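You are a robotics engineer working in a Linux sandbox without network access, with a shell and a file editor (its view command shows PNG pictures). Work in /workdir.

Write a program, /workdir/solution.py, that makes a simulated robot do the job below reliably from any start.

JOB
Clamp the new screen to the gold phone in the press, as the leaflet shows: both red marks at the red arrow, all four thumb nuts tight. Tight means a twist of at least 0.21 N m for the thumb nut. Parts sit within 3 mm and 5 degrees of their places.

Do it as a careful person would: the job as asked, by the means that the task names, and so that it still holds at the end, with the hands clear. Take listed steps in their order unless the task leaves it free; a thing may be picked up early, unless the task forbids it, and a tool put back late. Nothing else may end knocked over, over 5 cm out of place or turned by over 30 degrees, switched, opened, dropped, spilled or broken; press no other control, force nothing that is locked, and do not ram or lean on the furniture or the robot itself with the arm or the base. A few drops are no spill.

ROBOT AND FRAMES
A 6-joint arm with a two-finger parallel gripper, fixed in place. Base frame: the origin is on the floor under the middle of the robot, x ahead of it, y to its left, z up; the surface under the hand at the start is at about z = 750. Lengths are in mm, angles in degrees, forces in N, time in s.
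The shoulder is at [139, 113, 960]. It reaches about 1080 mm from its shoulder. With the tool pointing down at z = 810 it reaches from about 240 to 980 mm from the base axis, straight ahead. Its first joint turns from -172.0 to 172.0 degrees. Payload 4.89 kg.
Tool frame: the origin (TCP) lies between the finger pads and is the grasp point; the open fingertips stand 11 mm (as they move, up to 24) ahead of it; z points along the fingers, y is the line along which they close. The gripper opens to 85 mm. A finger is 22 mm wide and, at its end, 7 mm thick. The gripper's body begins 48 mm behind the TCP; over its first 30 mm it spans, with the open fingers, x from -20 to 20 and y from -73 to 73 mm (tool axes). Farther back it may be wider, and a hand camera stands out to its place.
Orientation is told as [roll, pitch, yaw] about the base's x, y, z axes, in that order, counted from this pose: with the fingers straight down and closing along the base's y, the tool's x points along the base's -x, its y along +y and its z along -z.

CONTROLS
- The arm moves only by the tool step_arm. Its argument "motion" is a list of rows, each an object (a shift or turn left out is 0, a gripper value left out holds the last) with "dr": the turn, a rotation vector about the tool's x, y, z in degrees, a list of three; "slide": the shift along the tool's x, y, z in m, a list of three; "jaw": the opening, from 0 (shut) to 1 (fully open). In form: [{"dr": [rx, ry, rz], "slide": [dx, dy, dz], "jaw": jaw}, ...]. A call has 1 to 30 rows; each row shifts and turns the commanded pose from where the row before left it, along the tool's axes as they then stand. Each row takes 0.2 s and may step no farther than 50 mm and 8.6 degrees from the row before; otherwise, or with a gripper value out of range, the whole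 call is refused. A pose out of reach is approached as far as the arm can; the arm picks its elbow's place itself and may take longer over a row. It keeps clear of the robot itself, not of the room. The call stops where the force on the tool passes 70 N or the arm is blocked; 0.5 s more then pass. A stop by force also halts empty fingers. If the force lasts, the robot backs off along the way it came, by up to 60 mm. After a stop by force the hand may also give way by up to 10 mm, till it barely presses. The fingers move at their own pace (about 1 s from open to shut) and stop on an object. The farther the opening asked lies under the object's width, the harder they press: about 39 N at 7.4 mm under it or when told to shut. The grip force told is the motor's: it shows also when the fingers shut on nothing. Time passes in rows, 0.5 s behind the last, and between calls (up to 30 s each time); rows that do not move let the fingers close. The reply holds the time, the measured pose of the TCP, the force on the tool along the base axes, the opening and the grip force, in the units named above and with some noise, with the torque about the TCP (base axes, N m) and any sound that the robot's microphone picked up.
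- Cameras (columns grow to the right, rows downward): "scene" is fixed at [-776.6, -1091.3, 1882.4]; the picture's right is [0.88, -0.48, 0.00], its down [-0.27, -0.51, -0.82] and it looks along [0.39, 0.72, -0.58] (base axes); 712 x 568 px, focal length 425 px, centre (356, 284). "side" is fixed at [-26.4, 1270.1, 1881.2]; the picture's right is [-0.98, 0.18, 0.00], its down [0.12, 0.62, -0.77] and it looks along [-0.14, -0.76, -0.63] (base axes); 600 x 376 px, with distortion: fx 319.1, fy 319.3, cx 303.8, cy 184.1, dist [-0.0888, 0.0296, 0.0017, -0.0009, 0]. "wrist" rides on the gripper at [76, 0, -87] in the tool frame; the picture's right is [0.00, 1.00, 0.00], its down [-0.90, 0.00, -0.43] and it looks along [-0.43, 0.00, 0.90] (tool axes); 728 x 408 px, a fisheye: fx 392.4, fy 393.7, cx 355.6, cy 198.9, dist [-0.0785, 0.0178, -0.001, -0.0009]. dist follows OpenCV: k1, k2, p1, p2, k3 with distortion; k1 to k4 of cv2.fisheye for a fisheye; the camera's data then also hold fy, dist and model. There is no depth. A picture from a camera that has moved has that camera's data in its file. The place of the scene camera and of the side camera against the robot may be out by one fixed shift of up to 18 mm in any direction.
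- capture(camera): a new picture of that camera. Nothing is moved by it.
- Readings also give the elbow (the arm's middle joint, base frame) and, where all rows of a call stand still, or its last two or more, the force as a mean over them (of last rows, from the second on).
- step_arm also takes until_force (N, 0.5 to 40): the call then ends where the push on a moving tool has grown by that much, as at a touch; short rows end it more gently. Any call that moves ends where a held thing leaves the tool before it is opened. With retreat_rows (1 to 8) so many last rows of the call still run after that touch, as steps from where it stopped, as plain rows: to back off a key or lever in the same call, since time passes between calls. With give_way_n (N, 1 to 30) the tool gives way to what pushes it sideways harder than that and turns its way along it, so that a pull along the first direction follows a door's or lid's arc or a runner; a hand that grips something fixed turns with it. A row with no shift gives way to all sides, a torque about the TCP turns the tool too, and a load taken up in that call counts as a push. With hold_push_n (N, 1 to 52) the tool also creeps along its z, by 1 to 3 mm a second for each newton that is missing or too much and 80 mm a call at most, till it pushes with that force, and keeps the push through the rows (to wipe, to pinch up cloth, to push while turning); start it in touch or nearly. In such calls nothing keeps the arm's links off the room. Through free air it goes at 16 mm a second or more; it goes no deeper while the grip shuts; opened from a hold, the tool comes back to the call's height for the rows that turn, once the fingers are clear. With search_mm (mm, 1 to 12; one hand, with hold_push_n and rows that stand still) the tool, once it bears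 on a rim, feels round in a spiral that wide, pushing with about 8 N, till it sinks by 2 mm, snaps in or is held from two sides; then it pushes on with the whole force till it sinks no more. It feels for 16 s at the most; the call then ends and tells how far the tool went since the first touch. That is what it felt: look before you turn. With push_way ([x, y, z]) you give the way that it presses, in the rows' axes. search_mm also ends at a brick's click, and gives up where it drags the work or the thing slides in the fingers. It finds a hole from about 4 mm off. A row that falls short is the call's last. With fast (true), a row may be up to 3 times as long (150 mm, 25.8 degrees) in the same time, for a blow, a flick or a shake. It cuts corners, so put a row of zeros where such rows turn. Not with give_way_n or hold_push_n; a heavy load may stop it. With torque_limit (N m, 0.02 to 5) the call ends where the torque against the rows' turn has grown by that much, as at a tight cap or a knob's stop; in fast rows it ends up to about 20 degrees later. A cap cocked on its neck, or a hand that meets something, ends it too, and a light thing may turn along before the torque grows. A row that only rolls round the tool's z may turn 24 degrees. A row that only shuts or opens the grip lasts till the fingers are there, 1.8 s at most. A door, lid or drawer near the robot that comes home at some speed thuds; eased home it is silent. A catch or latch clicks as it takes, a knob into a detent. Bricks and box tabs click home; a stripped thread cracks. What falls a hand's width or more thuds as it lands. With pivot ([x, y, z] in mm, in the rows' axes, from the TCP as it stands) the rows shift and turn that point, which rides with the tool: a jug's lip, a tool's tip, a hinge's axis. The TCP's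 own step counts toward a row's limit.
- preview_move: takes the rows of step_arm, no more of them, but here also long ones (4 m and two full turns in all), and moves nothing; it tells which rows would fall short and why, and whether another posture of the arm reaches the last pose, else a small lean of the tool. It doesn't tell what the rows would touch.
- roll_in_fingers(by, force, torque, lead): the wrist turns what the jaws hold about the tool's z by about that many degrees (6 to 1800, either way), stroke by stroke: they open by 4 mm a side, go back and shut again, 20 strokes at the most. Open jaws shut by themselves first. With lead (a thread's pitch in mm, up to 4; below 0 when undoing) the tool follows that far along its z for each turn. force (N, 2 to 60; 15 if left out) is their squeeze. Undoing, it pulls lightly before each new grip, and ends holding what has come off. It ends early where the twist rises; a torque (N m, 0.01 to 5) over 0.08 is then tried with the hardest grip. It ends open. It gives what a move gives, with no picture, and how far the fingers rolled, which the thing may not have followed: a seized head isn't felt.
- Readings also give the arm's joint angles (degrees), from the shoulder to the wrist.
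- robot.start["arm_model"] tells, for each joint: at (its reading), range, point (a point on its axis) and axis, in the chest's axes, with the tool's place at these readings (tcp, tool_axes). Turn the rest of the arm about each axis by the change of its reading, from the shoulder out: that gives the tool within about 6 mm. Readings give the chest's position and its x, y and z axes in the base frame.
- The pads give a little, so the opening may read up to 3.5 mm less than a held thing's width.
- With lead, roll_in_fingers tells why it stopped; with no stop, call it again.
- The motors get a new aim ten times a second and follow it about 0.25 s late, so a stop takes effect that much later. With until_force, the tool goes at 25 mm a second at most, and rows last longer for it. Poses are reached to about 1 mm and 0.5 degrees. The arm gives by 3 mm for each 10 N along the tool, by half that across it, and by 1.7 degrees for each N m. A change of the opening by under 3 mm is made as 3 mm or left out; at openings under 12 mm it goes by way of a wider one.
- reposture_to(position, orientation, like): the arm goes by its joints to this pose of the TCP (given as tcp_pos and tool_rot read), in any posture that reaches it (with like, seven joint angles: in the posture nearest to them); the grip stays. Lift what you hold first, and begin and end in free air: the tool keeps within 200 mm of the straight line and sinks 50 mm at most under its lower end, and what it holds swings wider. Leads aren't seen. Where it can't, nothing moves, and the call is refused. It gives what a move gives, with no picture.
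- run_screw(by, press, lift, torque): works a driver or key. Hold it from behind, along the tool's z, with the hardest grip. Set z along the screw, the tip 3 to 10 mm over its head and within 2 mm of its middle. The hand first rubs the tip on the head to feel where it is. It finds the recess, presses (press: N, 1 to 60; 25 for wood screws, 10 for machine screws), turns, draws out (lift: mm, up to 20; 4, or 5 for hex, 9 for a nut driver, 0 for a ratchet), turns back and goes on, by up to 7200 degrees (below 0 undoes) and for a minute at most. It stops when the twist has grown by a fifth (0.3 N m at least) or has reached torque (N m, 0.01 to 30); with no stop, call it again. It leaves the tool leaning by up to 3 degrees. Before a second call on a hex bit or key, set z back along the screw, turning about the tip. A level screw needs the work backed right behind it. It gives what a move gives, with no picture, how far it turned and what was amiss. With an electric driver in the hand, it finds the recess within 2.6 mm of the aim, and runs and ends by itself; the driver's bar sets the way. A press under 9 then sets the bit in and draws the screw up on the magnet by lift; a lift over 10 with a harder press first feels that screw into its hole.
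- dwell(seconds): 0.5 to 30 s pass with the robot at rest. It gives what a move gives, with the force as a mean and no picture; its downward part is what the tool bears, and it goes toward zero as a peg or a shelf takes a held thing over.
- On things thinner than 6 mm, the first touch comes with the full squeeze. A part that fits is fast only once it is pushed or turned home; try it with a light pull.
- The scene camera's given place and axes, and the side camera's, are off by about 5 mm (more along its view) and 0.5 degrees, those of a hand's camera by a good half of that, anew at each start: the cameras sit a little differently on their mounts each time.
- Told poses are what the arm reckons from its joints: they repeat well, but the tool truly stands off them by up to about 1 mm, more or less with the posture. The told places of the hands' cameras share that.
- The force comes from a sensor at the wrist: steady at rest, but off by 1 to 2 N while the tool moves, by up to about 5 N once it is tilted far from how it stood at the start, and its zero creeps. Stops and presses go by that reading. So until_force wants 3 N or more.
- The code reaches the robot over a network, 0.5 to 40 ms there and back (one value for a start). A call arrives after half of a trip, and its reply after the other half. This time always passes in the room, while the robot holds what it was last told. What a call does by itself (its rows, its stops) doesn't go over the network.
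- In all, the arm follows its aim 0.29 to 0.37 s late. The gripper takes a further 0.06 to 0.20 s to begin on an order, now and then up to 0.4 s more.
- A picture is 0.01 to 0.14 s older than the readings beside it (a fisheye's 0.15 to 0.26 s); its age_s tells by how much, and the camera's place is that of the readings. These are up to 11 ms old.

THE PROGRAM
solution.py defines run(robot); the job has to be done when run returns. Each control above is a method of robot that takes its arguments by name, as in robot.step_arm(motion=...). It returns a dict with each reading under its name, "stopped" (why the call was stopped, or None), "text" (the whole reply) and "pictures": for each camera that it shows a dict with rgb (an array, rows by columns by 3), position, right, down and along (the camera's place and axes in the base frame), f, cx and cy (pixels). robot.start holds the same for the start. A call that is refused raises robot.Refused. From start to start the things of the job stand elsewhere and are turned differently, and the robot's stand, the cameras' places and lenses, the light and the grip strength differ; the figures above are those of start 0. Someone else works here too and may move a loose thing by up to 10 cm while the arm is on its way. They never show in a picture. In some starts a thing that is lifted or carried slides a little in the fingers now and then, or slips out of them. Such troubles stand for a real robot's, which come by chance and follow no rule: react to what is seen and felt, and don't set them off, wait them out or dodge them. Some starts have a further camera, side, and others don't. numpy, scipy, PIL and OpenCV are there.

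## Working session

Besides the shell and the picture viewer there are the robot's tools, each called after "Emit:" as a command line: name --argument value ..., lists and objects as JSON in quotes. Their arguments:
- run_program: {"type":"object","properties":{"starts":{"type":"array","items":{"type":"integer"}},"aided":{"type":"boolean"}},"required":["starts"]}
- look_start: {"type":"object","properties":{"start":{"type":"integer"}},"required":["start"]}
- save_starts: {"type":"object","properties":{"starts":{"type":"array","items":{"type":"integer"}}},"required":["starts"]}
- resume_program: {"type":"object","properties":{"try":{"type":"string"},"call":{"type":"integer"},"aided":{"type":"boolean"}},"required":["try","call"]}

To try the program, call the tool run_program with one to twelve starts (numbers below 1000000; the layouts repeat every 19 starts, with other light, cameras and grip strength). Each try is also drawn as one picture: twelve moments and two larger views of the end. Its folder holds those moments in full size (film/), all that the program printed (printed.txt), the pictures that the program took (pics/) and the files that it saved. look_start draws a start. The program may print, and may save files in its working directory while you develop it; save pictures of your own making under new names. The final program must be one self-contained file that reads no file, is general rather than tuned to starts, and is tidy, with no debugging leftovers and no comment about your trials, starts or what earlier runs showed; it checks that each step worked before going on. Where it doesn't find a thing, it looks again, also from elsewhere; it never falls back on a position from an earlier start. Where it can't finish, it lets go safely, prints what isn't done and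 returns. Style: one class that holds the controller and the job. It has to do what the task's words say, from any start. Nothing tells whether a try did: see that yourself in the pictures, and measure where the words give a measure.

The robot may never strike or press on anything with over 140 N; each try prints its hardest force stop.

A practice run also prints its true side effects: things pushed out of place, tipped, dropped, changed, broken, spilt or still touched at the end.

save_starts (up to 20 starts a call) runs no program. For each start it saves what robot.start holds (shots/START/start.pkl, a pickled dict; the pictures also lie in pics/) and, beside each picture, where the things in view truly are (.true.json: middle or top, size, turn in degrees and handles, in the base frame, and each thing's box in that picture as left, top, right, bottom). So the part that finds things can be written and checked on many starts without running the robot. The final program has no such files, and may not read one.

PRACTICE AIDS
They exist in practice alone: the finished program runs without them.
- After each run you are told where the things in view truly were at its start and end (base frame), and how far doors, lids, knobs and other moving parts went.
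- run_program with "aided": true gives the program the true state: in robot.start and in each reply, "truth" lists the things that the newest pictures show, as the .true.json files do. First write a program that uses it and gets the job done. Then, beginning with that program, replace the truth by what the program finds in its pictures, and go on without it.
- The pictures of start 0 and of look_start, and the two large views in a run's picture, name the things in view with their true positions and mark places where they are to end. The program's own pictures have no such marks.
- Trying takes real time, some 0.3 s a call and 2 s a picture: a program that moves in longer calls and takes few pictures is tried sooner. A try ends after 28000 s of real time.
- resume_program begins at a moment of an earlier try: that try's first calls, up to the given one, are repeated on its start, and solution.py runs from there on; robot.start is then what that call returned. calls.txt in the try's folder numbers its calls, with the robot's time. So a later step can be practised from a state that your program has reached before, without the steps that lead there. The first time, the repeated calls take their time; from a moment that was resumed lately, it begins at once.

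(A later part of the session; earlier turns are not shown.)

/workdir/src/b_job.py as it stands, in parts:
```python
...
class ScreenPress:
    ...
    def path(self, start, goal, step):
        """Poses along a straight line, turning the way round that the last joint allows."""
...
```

View /tmp/m/ends.png

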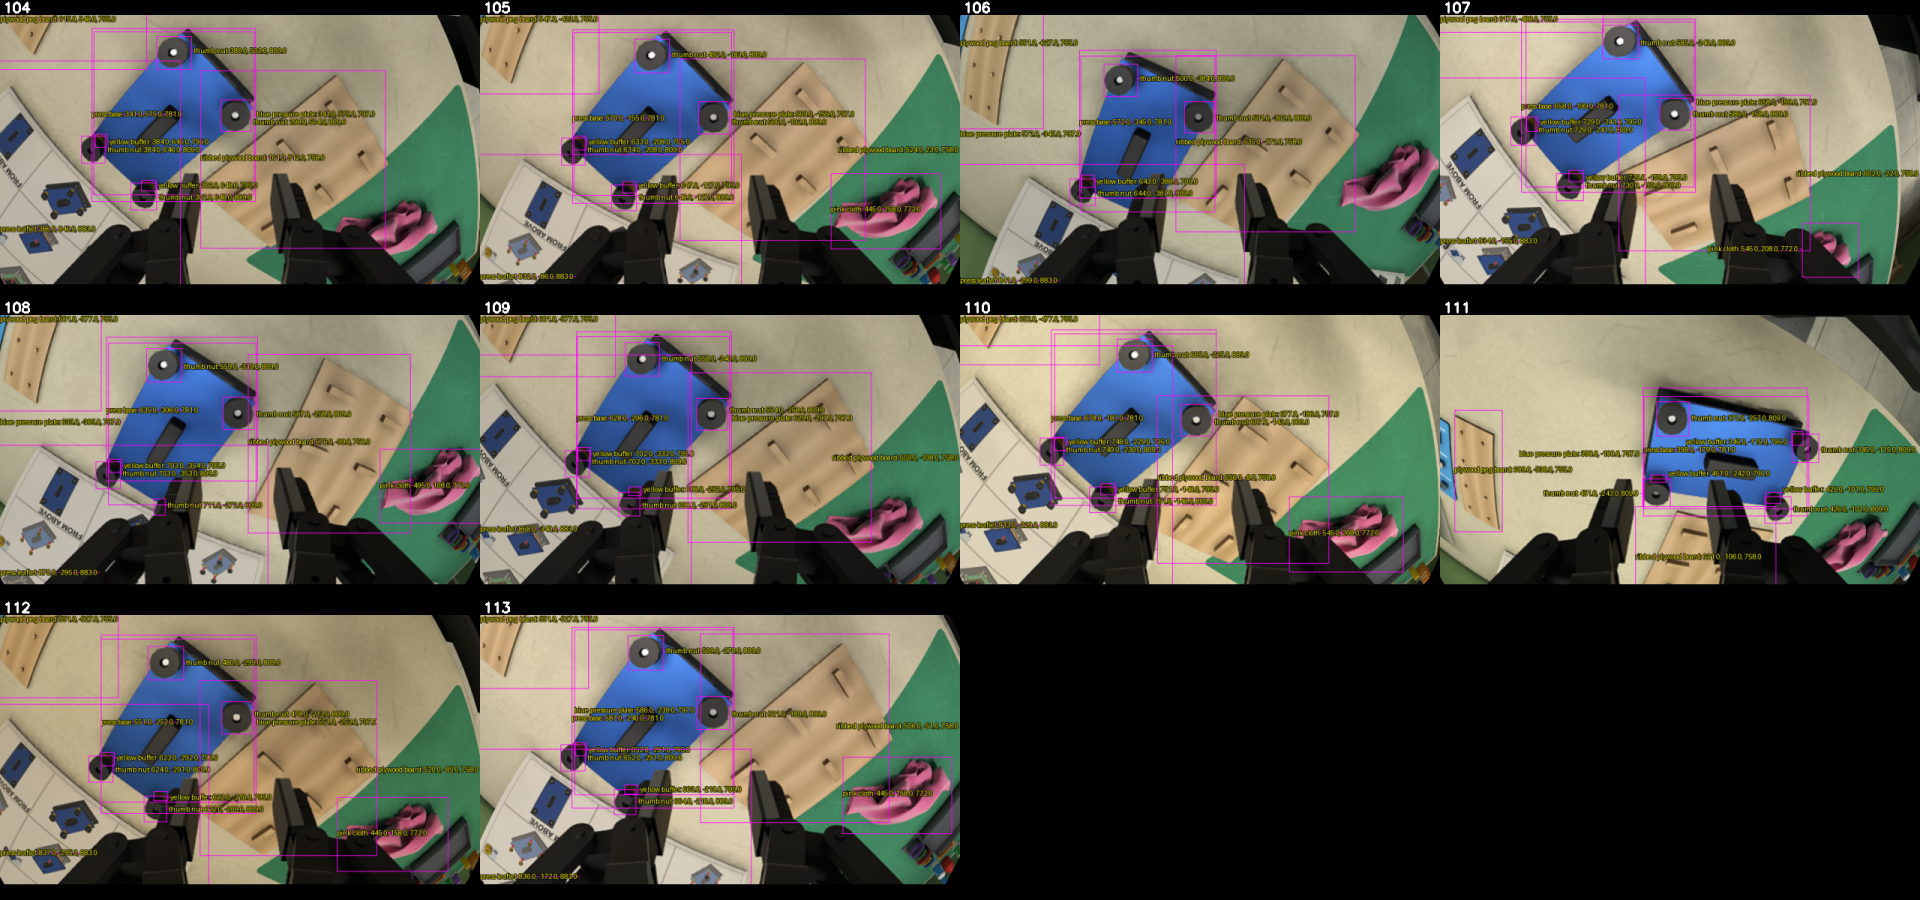

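View /tmp/m/111.png

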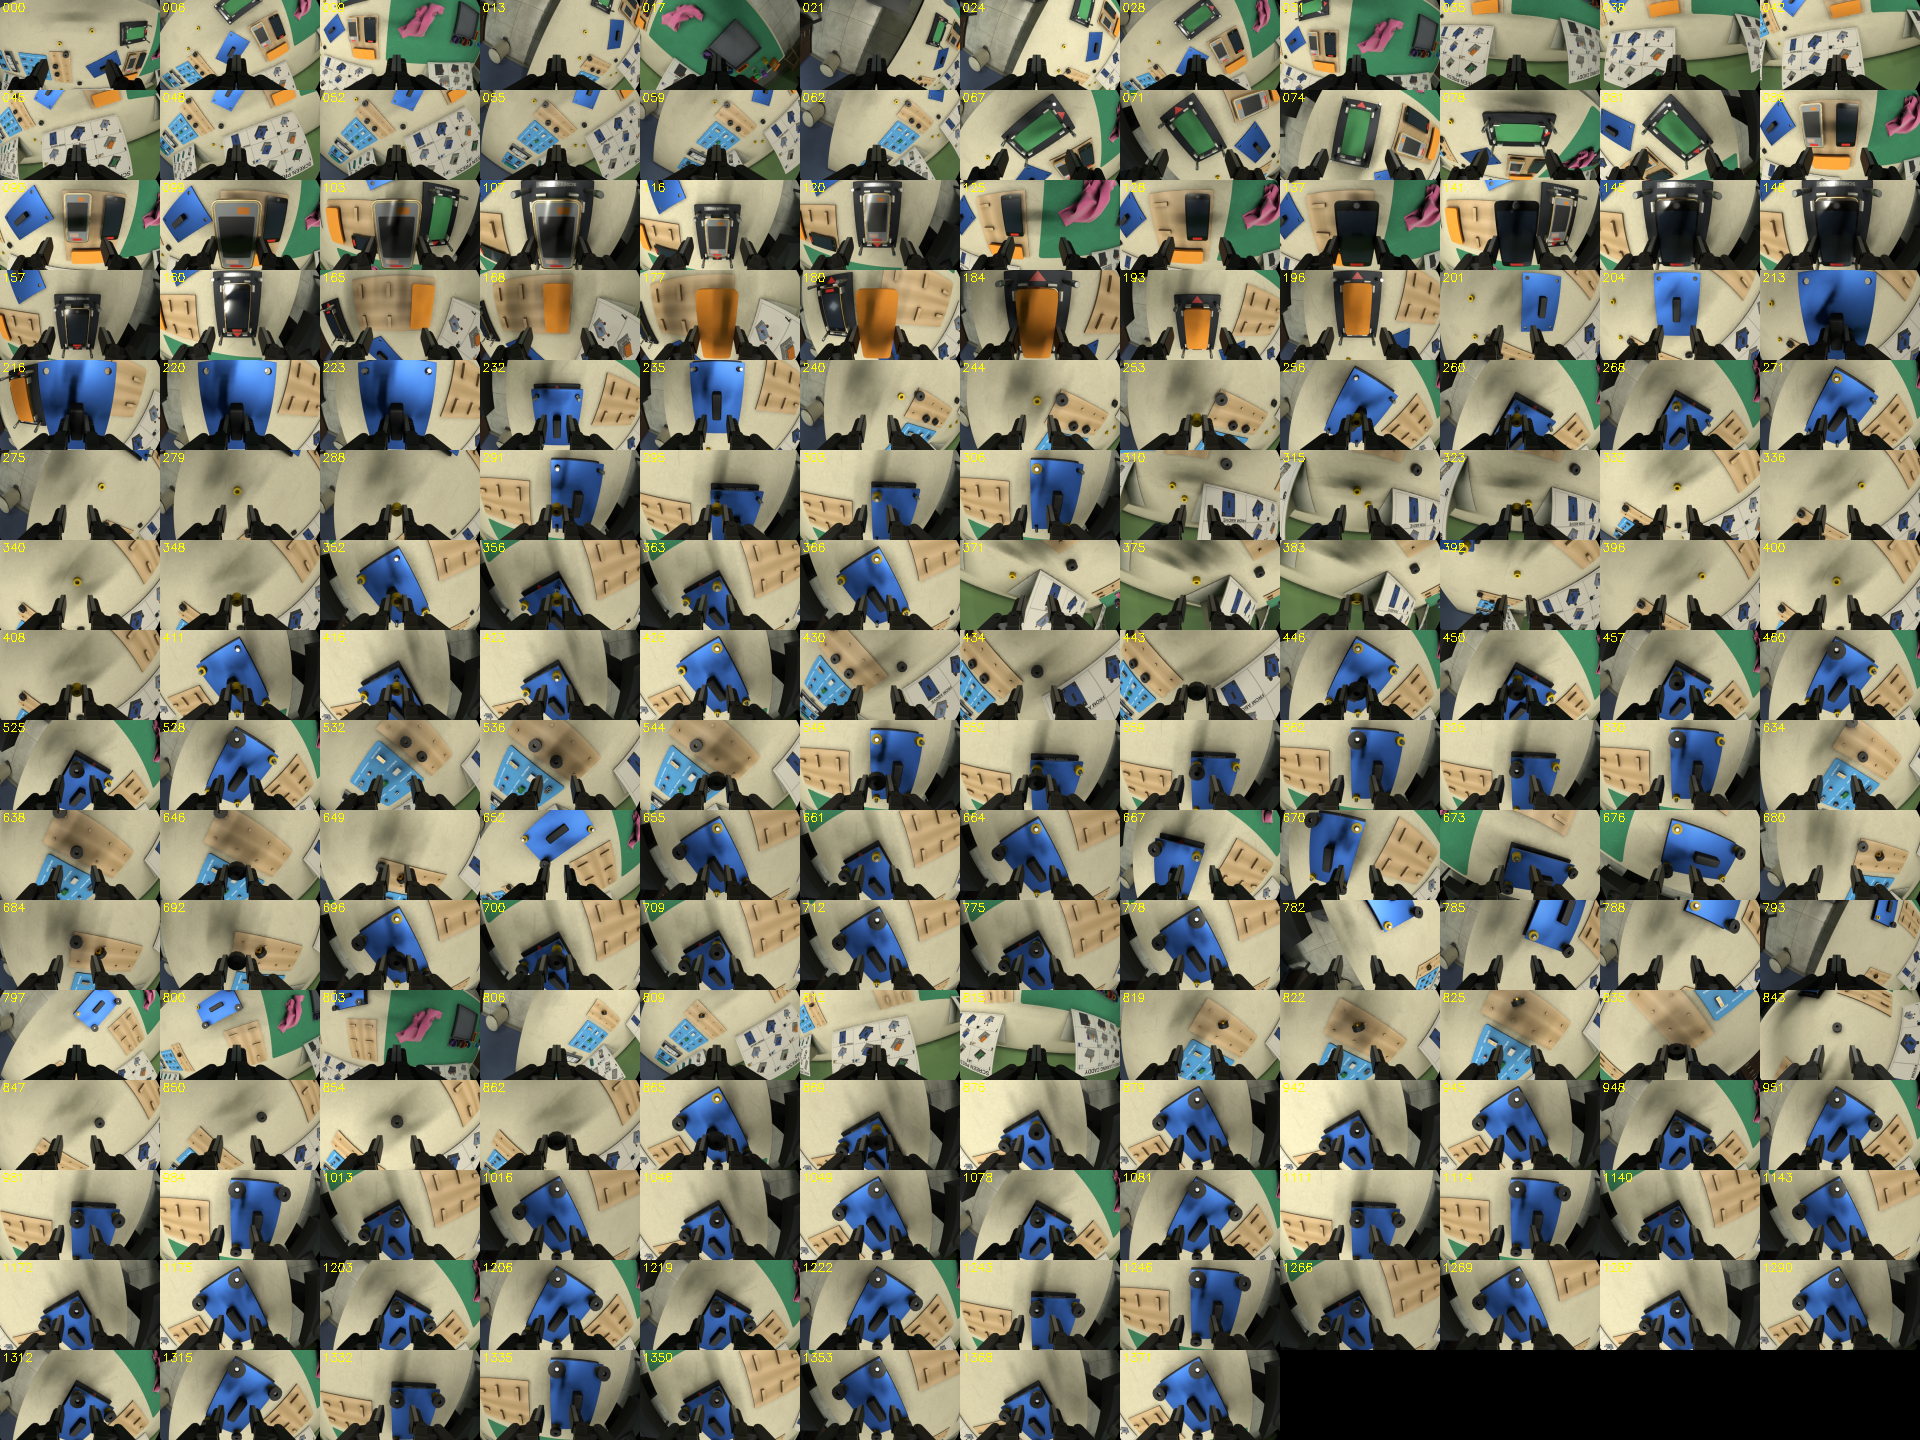

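View /tmp/m/106.png

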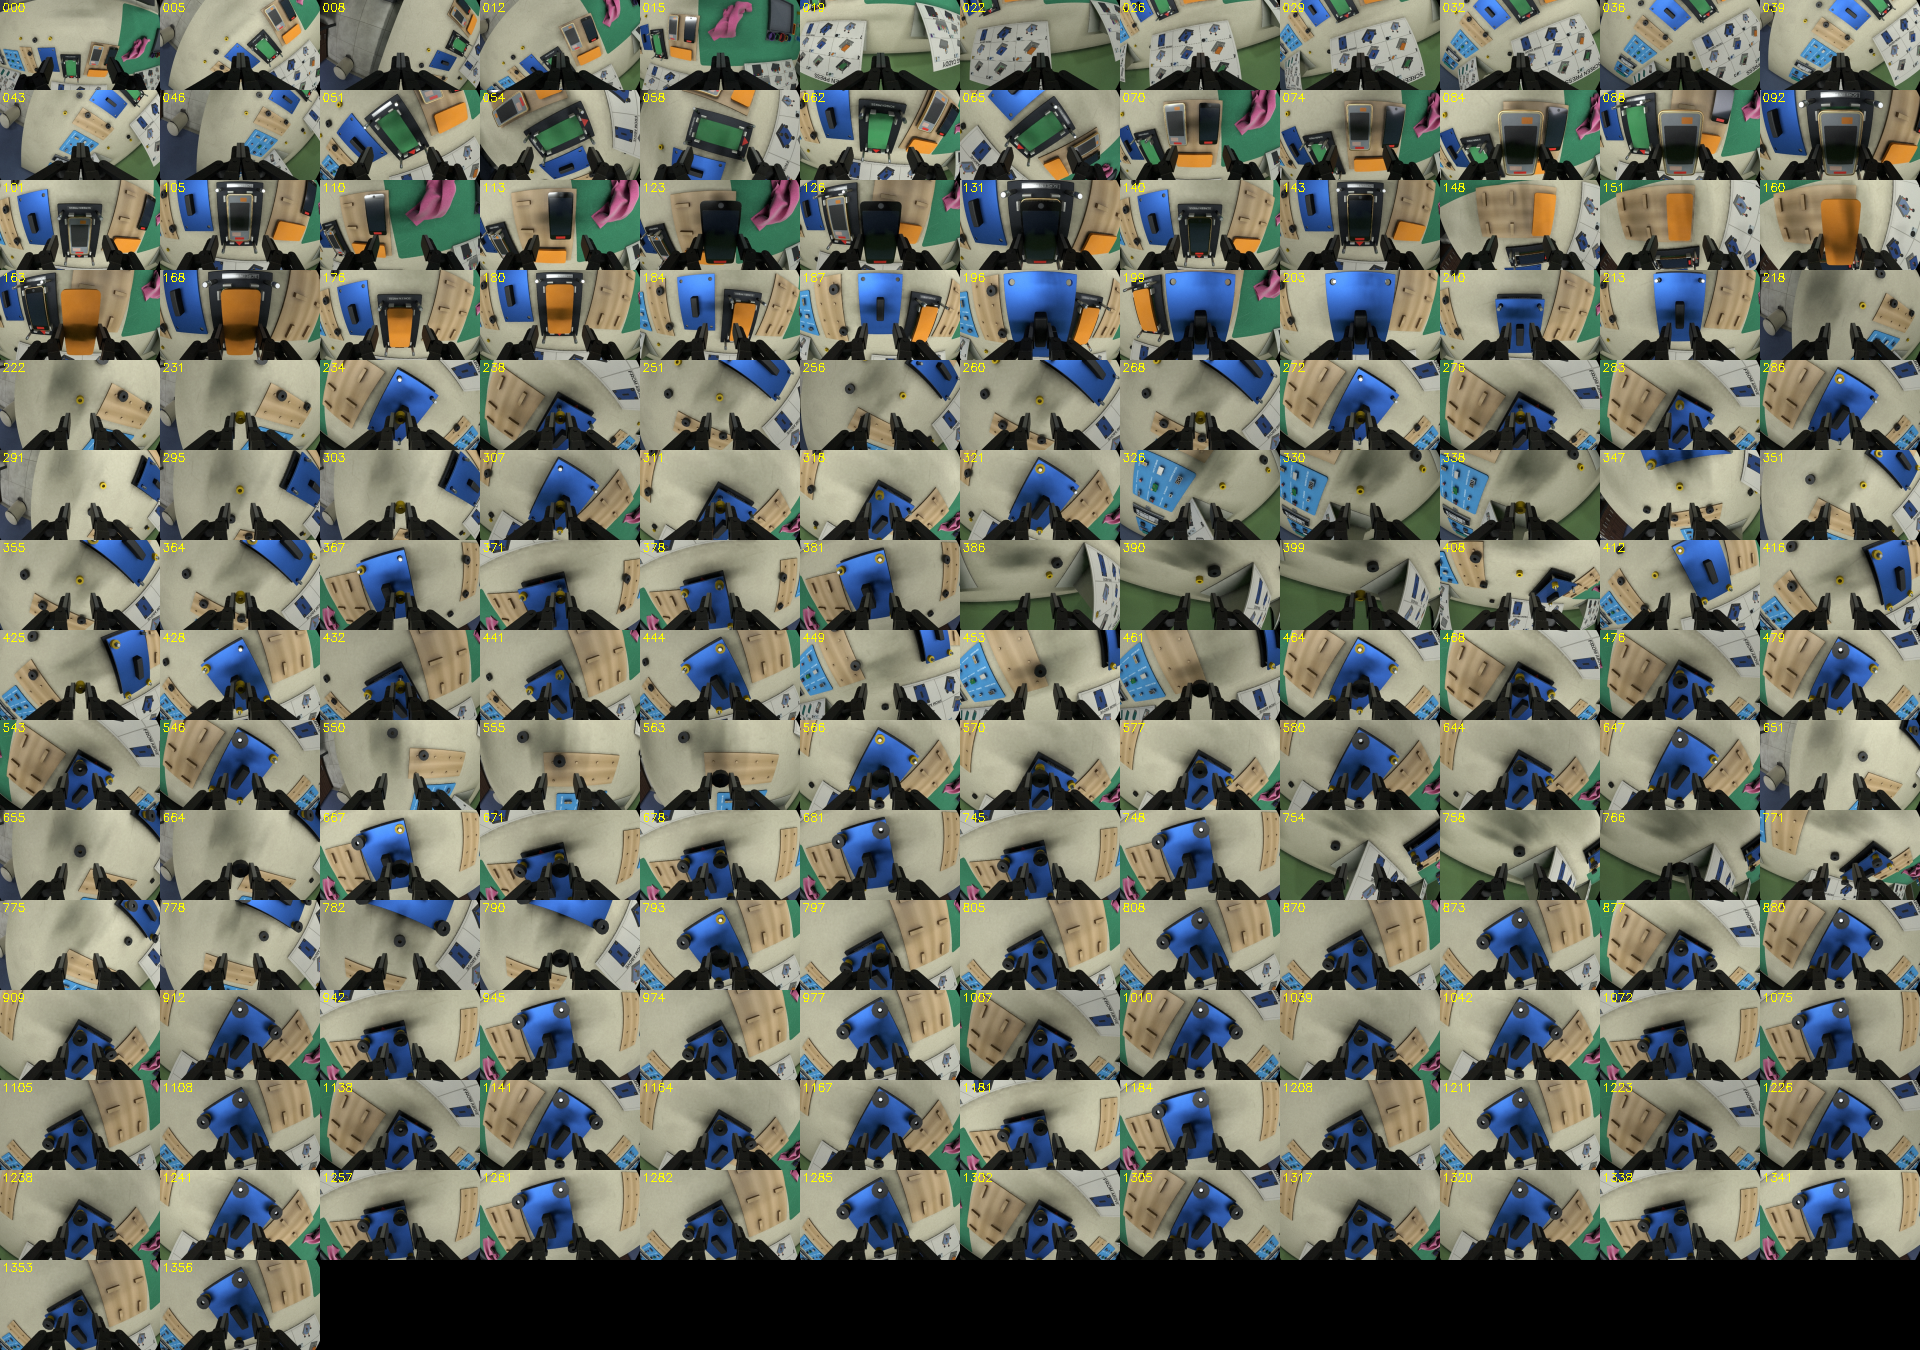

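```bash
cd /workdir; cat > /tmp/m/mont2.py <<'E'
import glob,cv2,numpy as np,os
for name,ss in (('a',(104,105)),('b',(107,108)),('c',(109,110)),('d',(112,113))):
    out=[]
    for s in ss:
        fs=sorted(glob.glob(f'runs/077_start{s}/pics/*_wrist.png'),key=lambda f:int(os.path.basename(f).split('_')[0]))[18:126]
        t=[]
        for f in fs:
            im=cv2.resize(cv2.imread(f),(160,90),interpolation=cv2.INTER_AREA)
            cv2.putText(im,f'{s}:'+os.path.basename(f).split('_')[0],(2,11),0,0.38,(0,255,255),1)
            t.append(im)
        out.append(np.vstack([np.hstack(t[i:i+12]) for i in range(0,len(t),12)]))
        out.append(np.full((8,1920,3),255,np.uint8))
    cv2.imwrite(f'/tmp/m/{name}.png',np.vstack(out))
E
python /tmp/m/mont2.py
```

```text
(no output)
```

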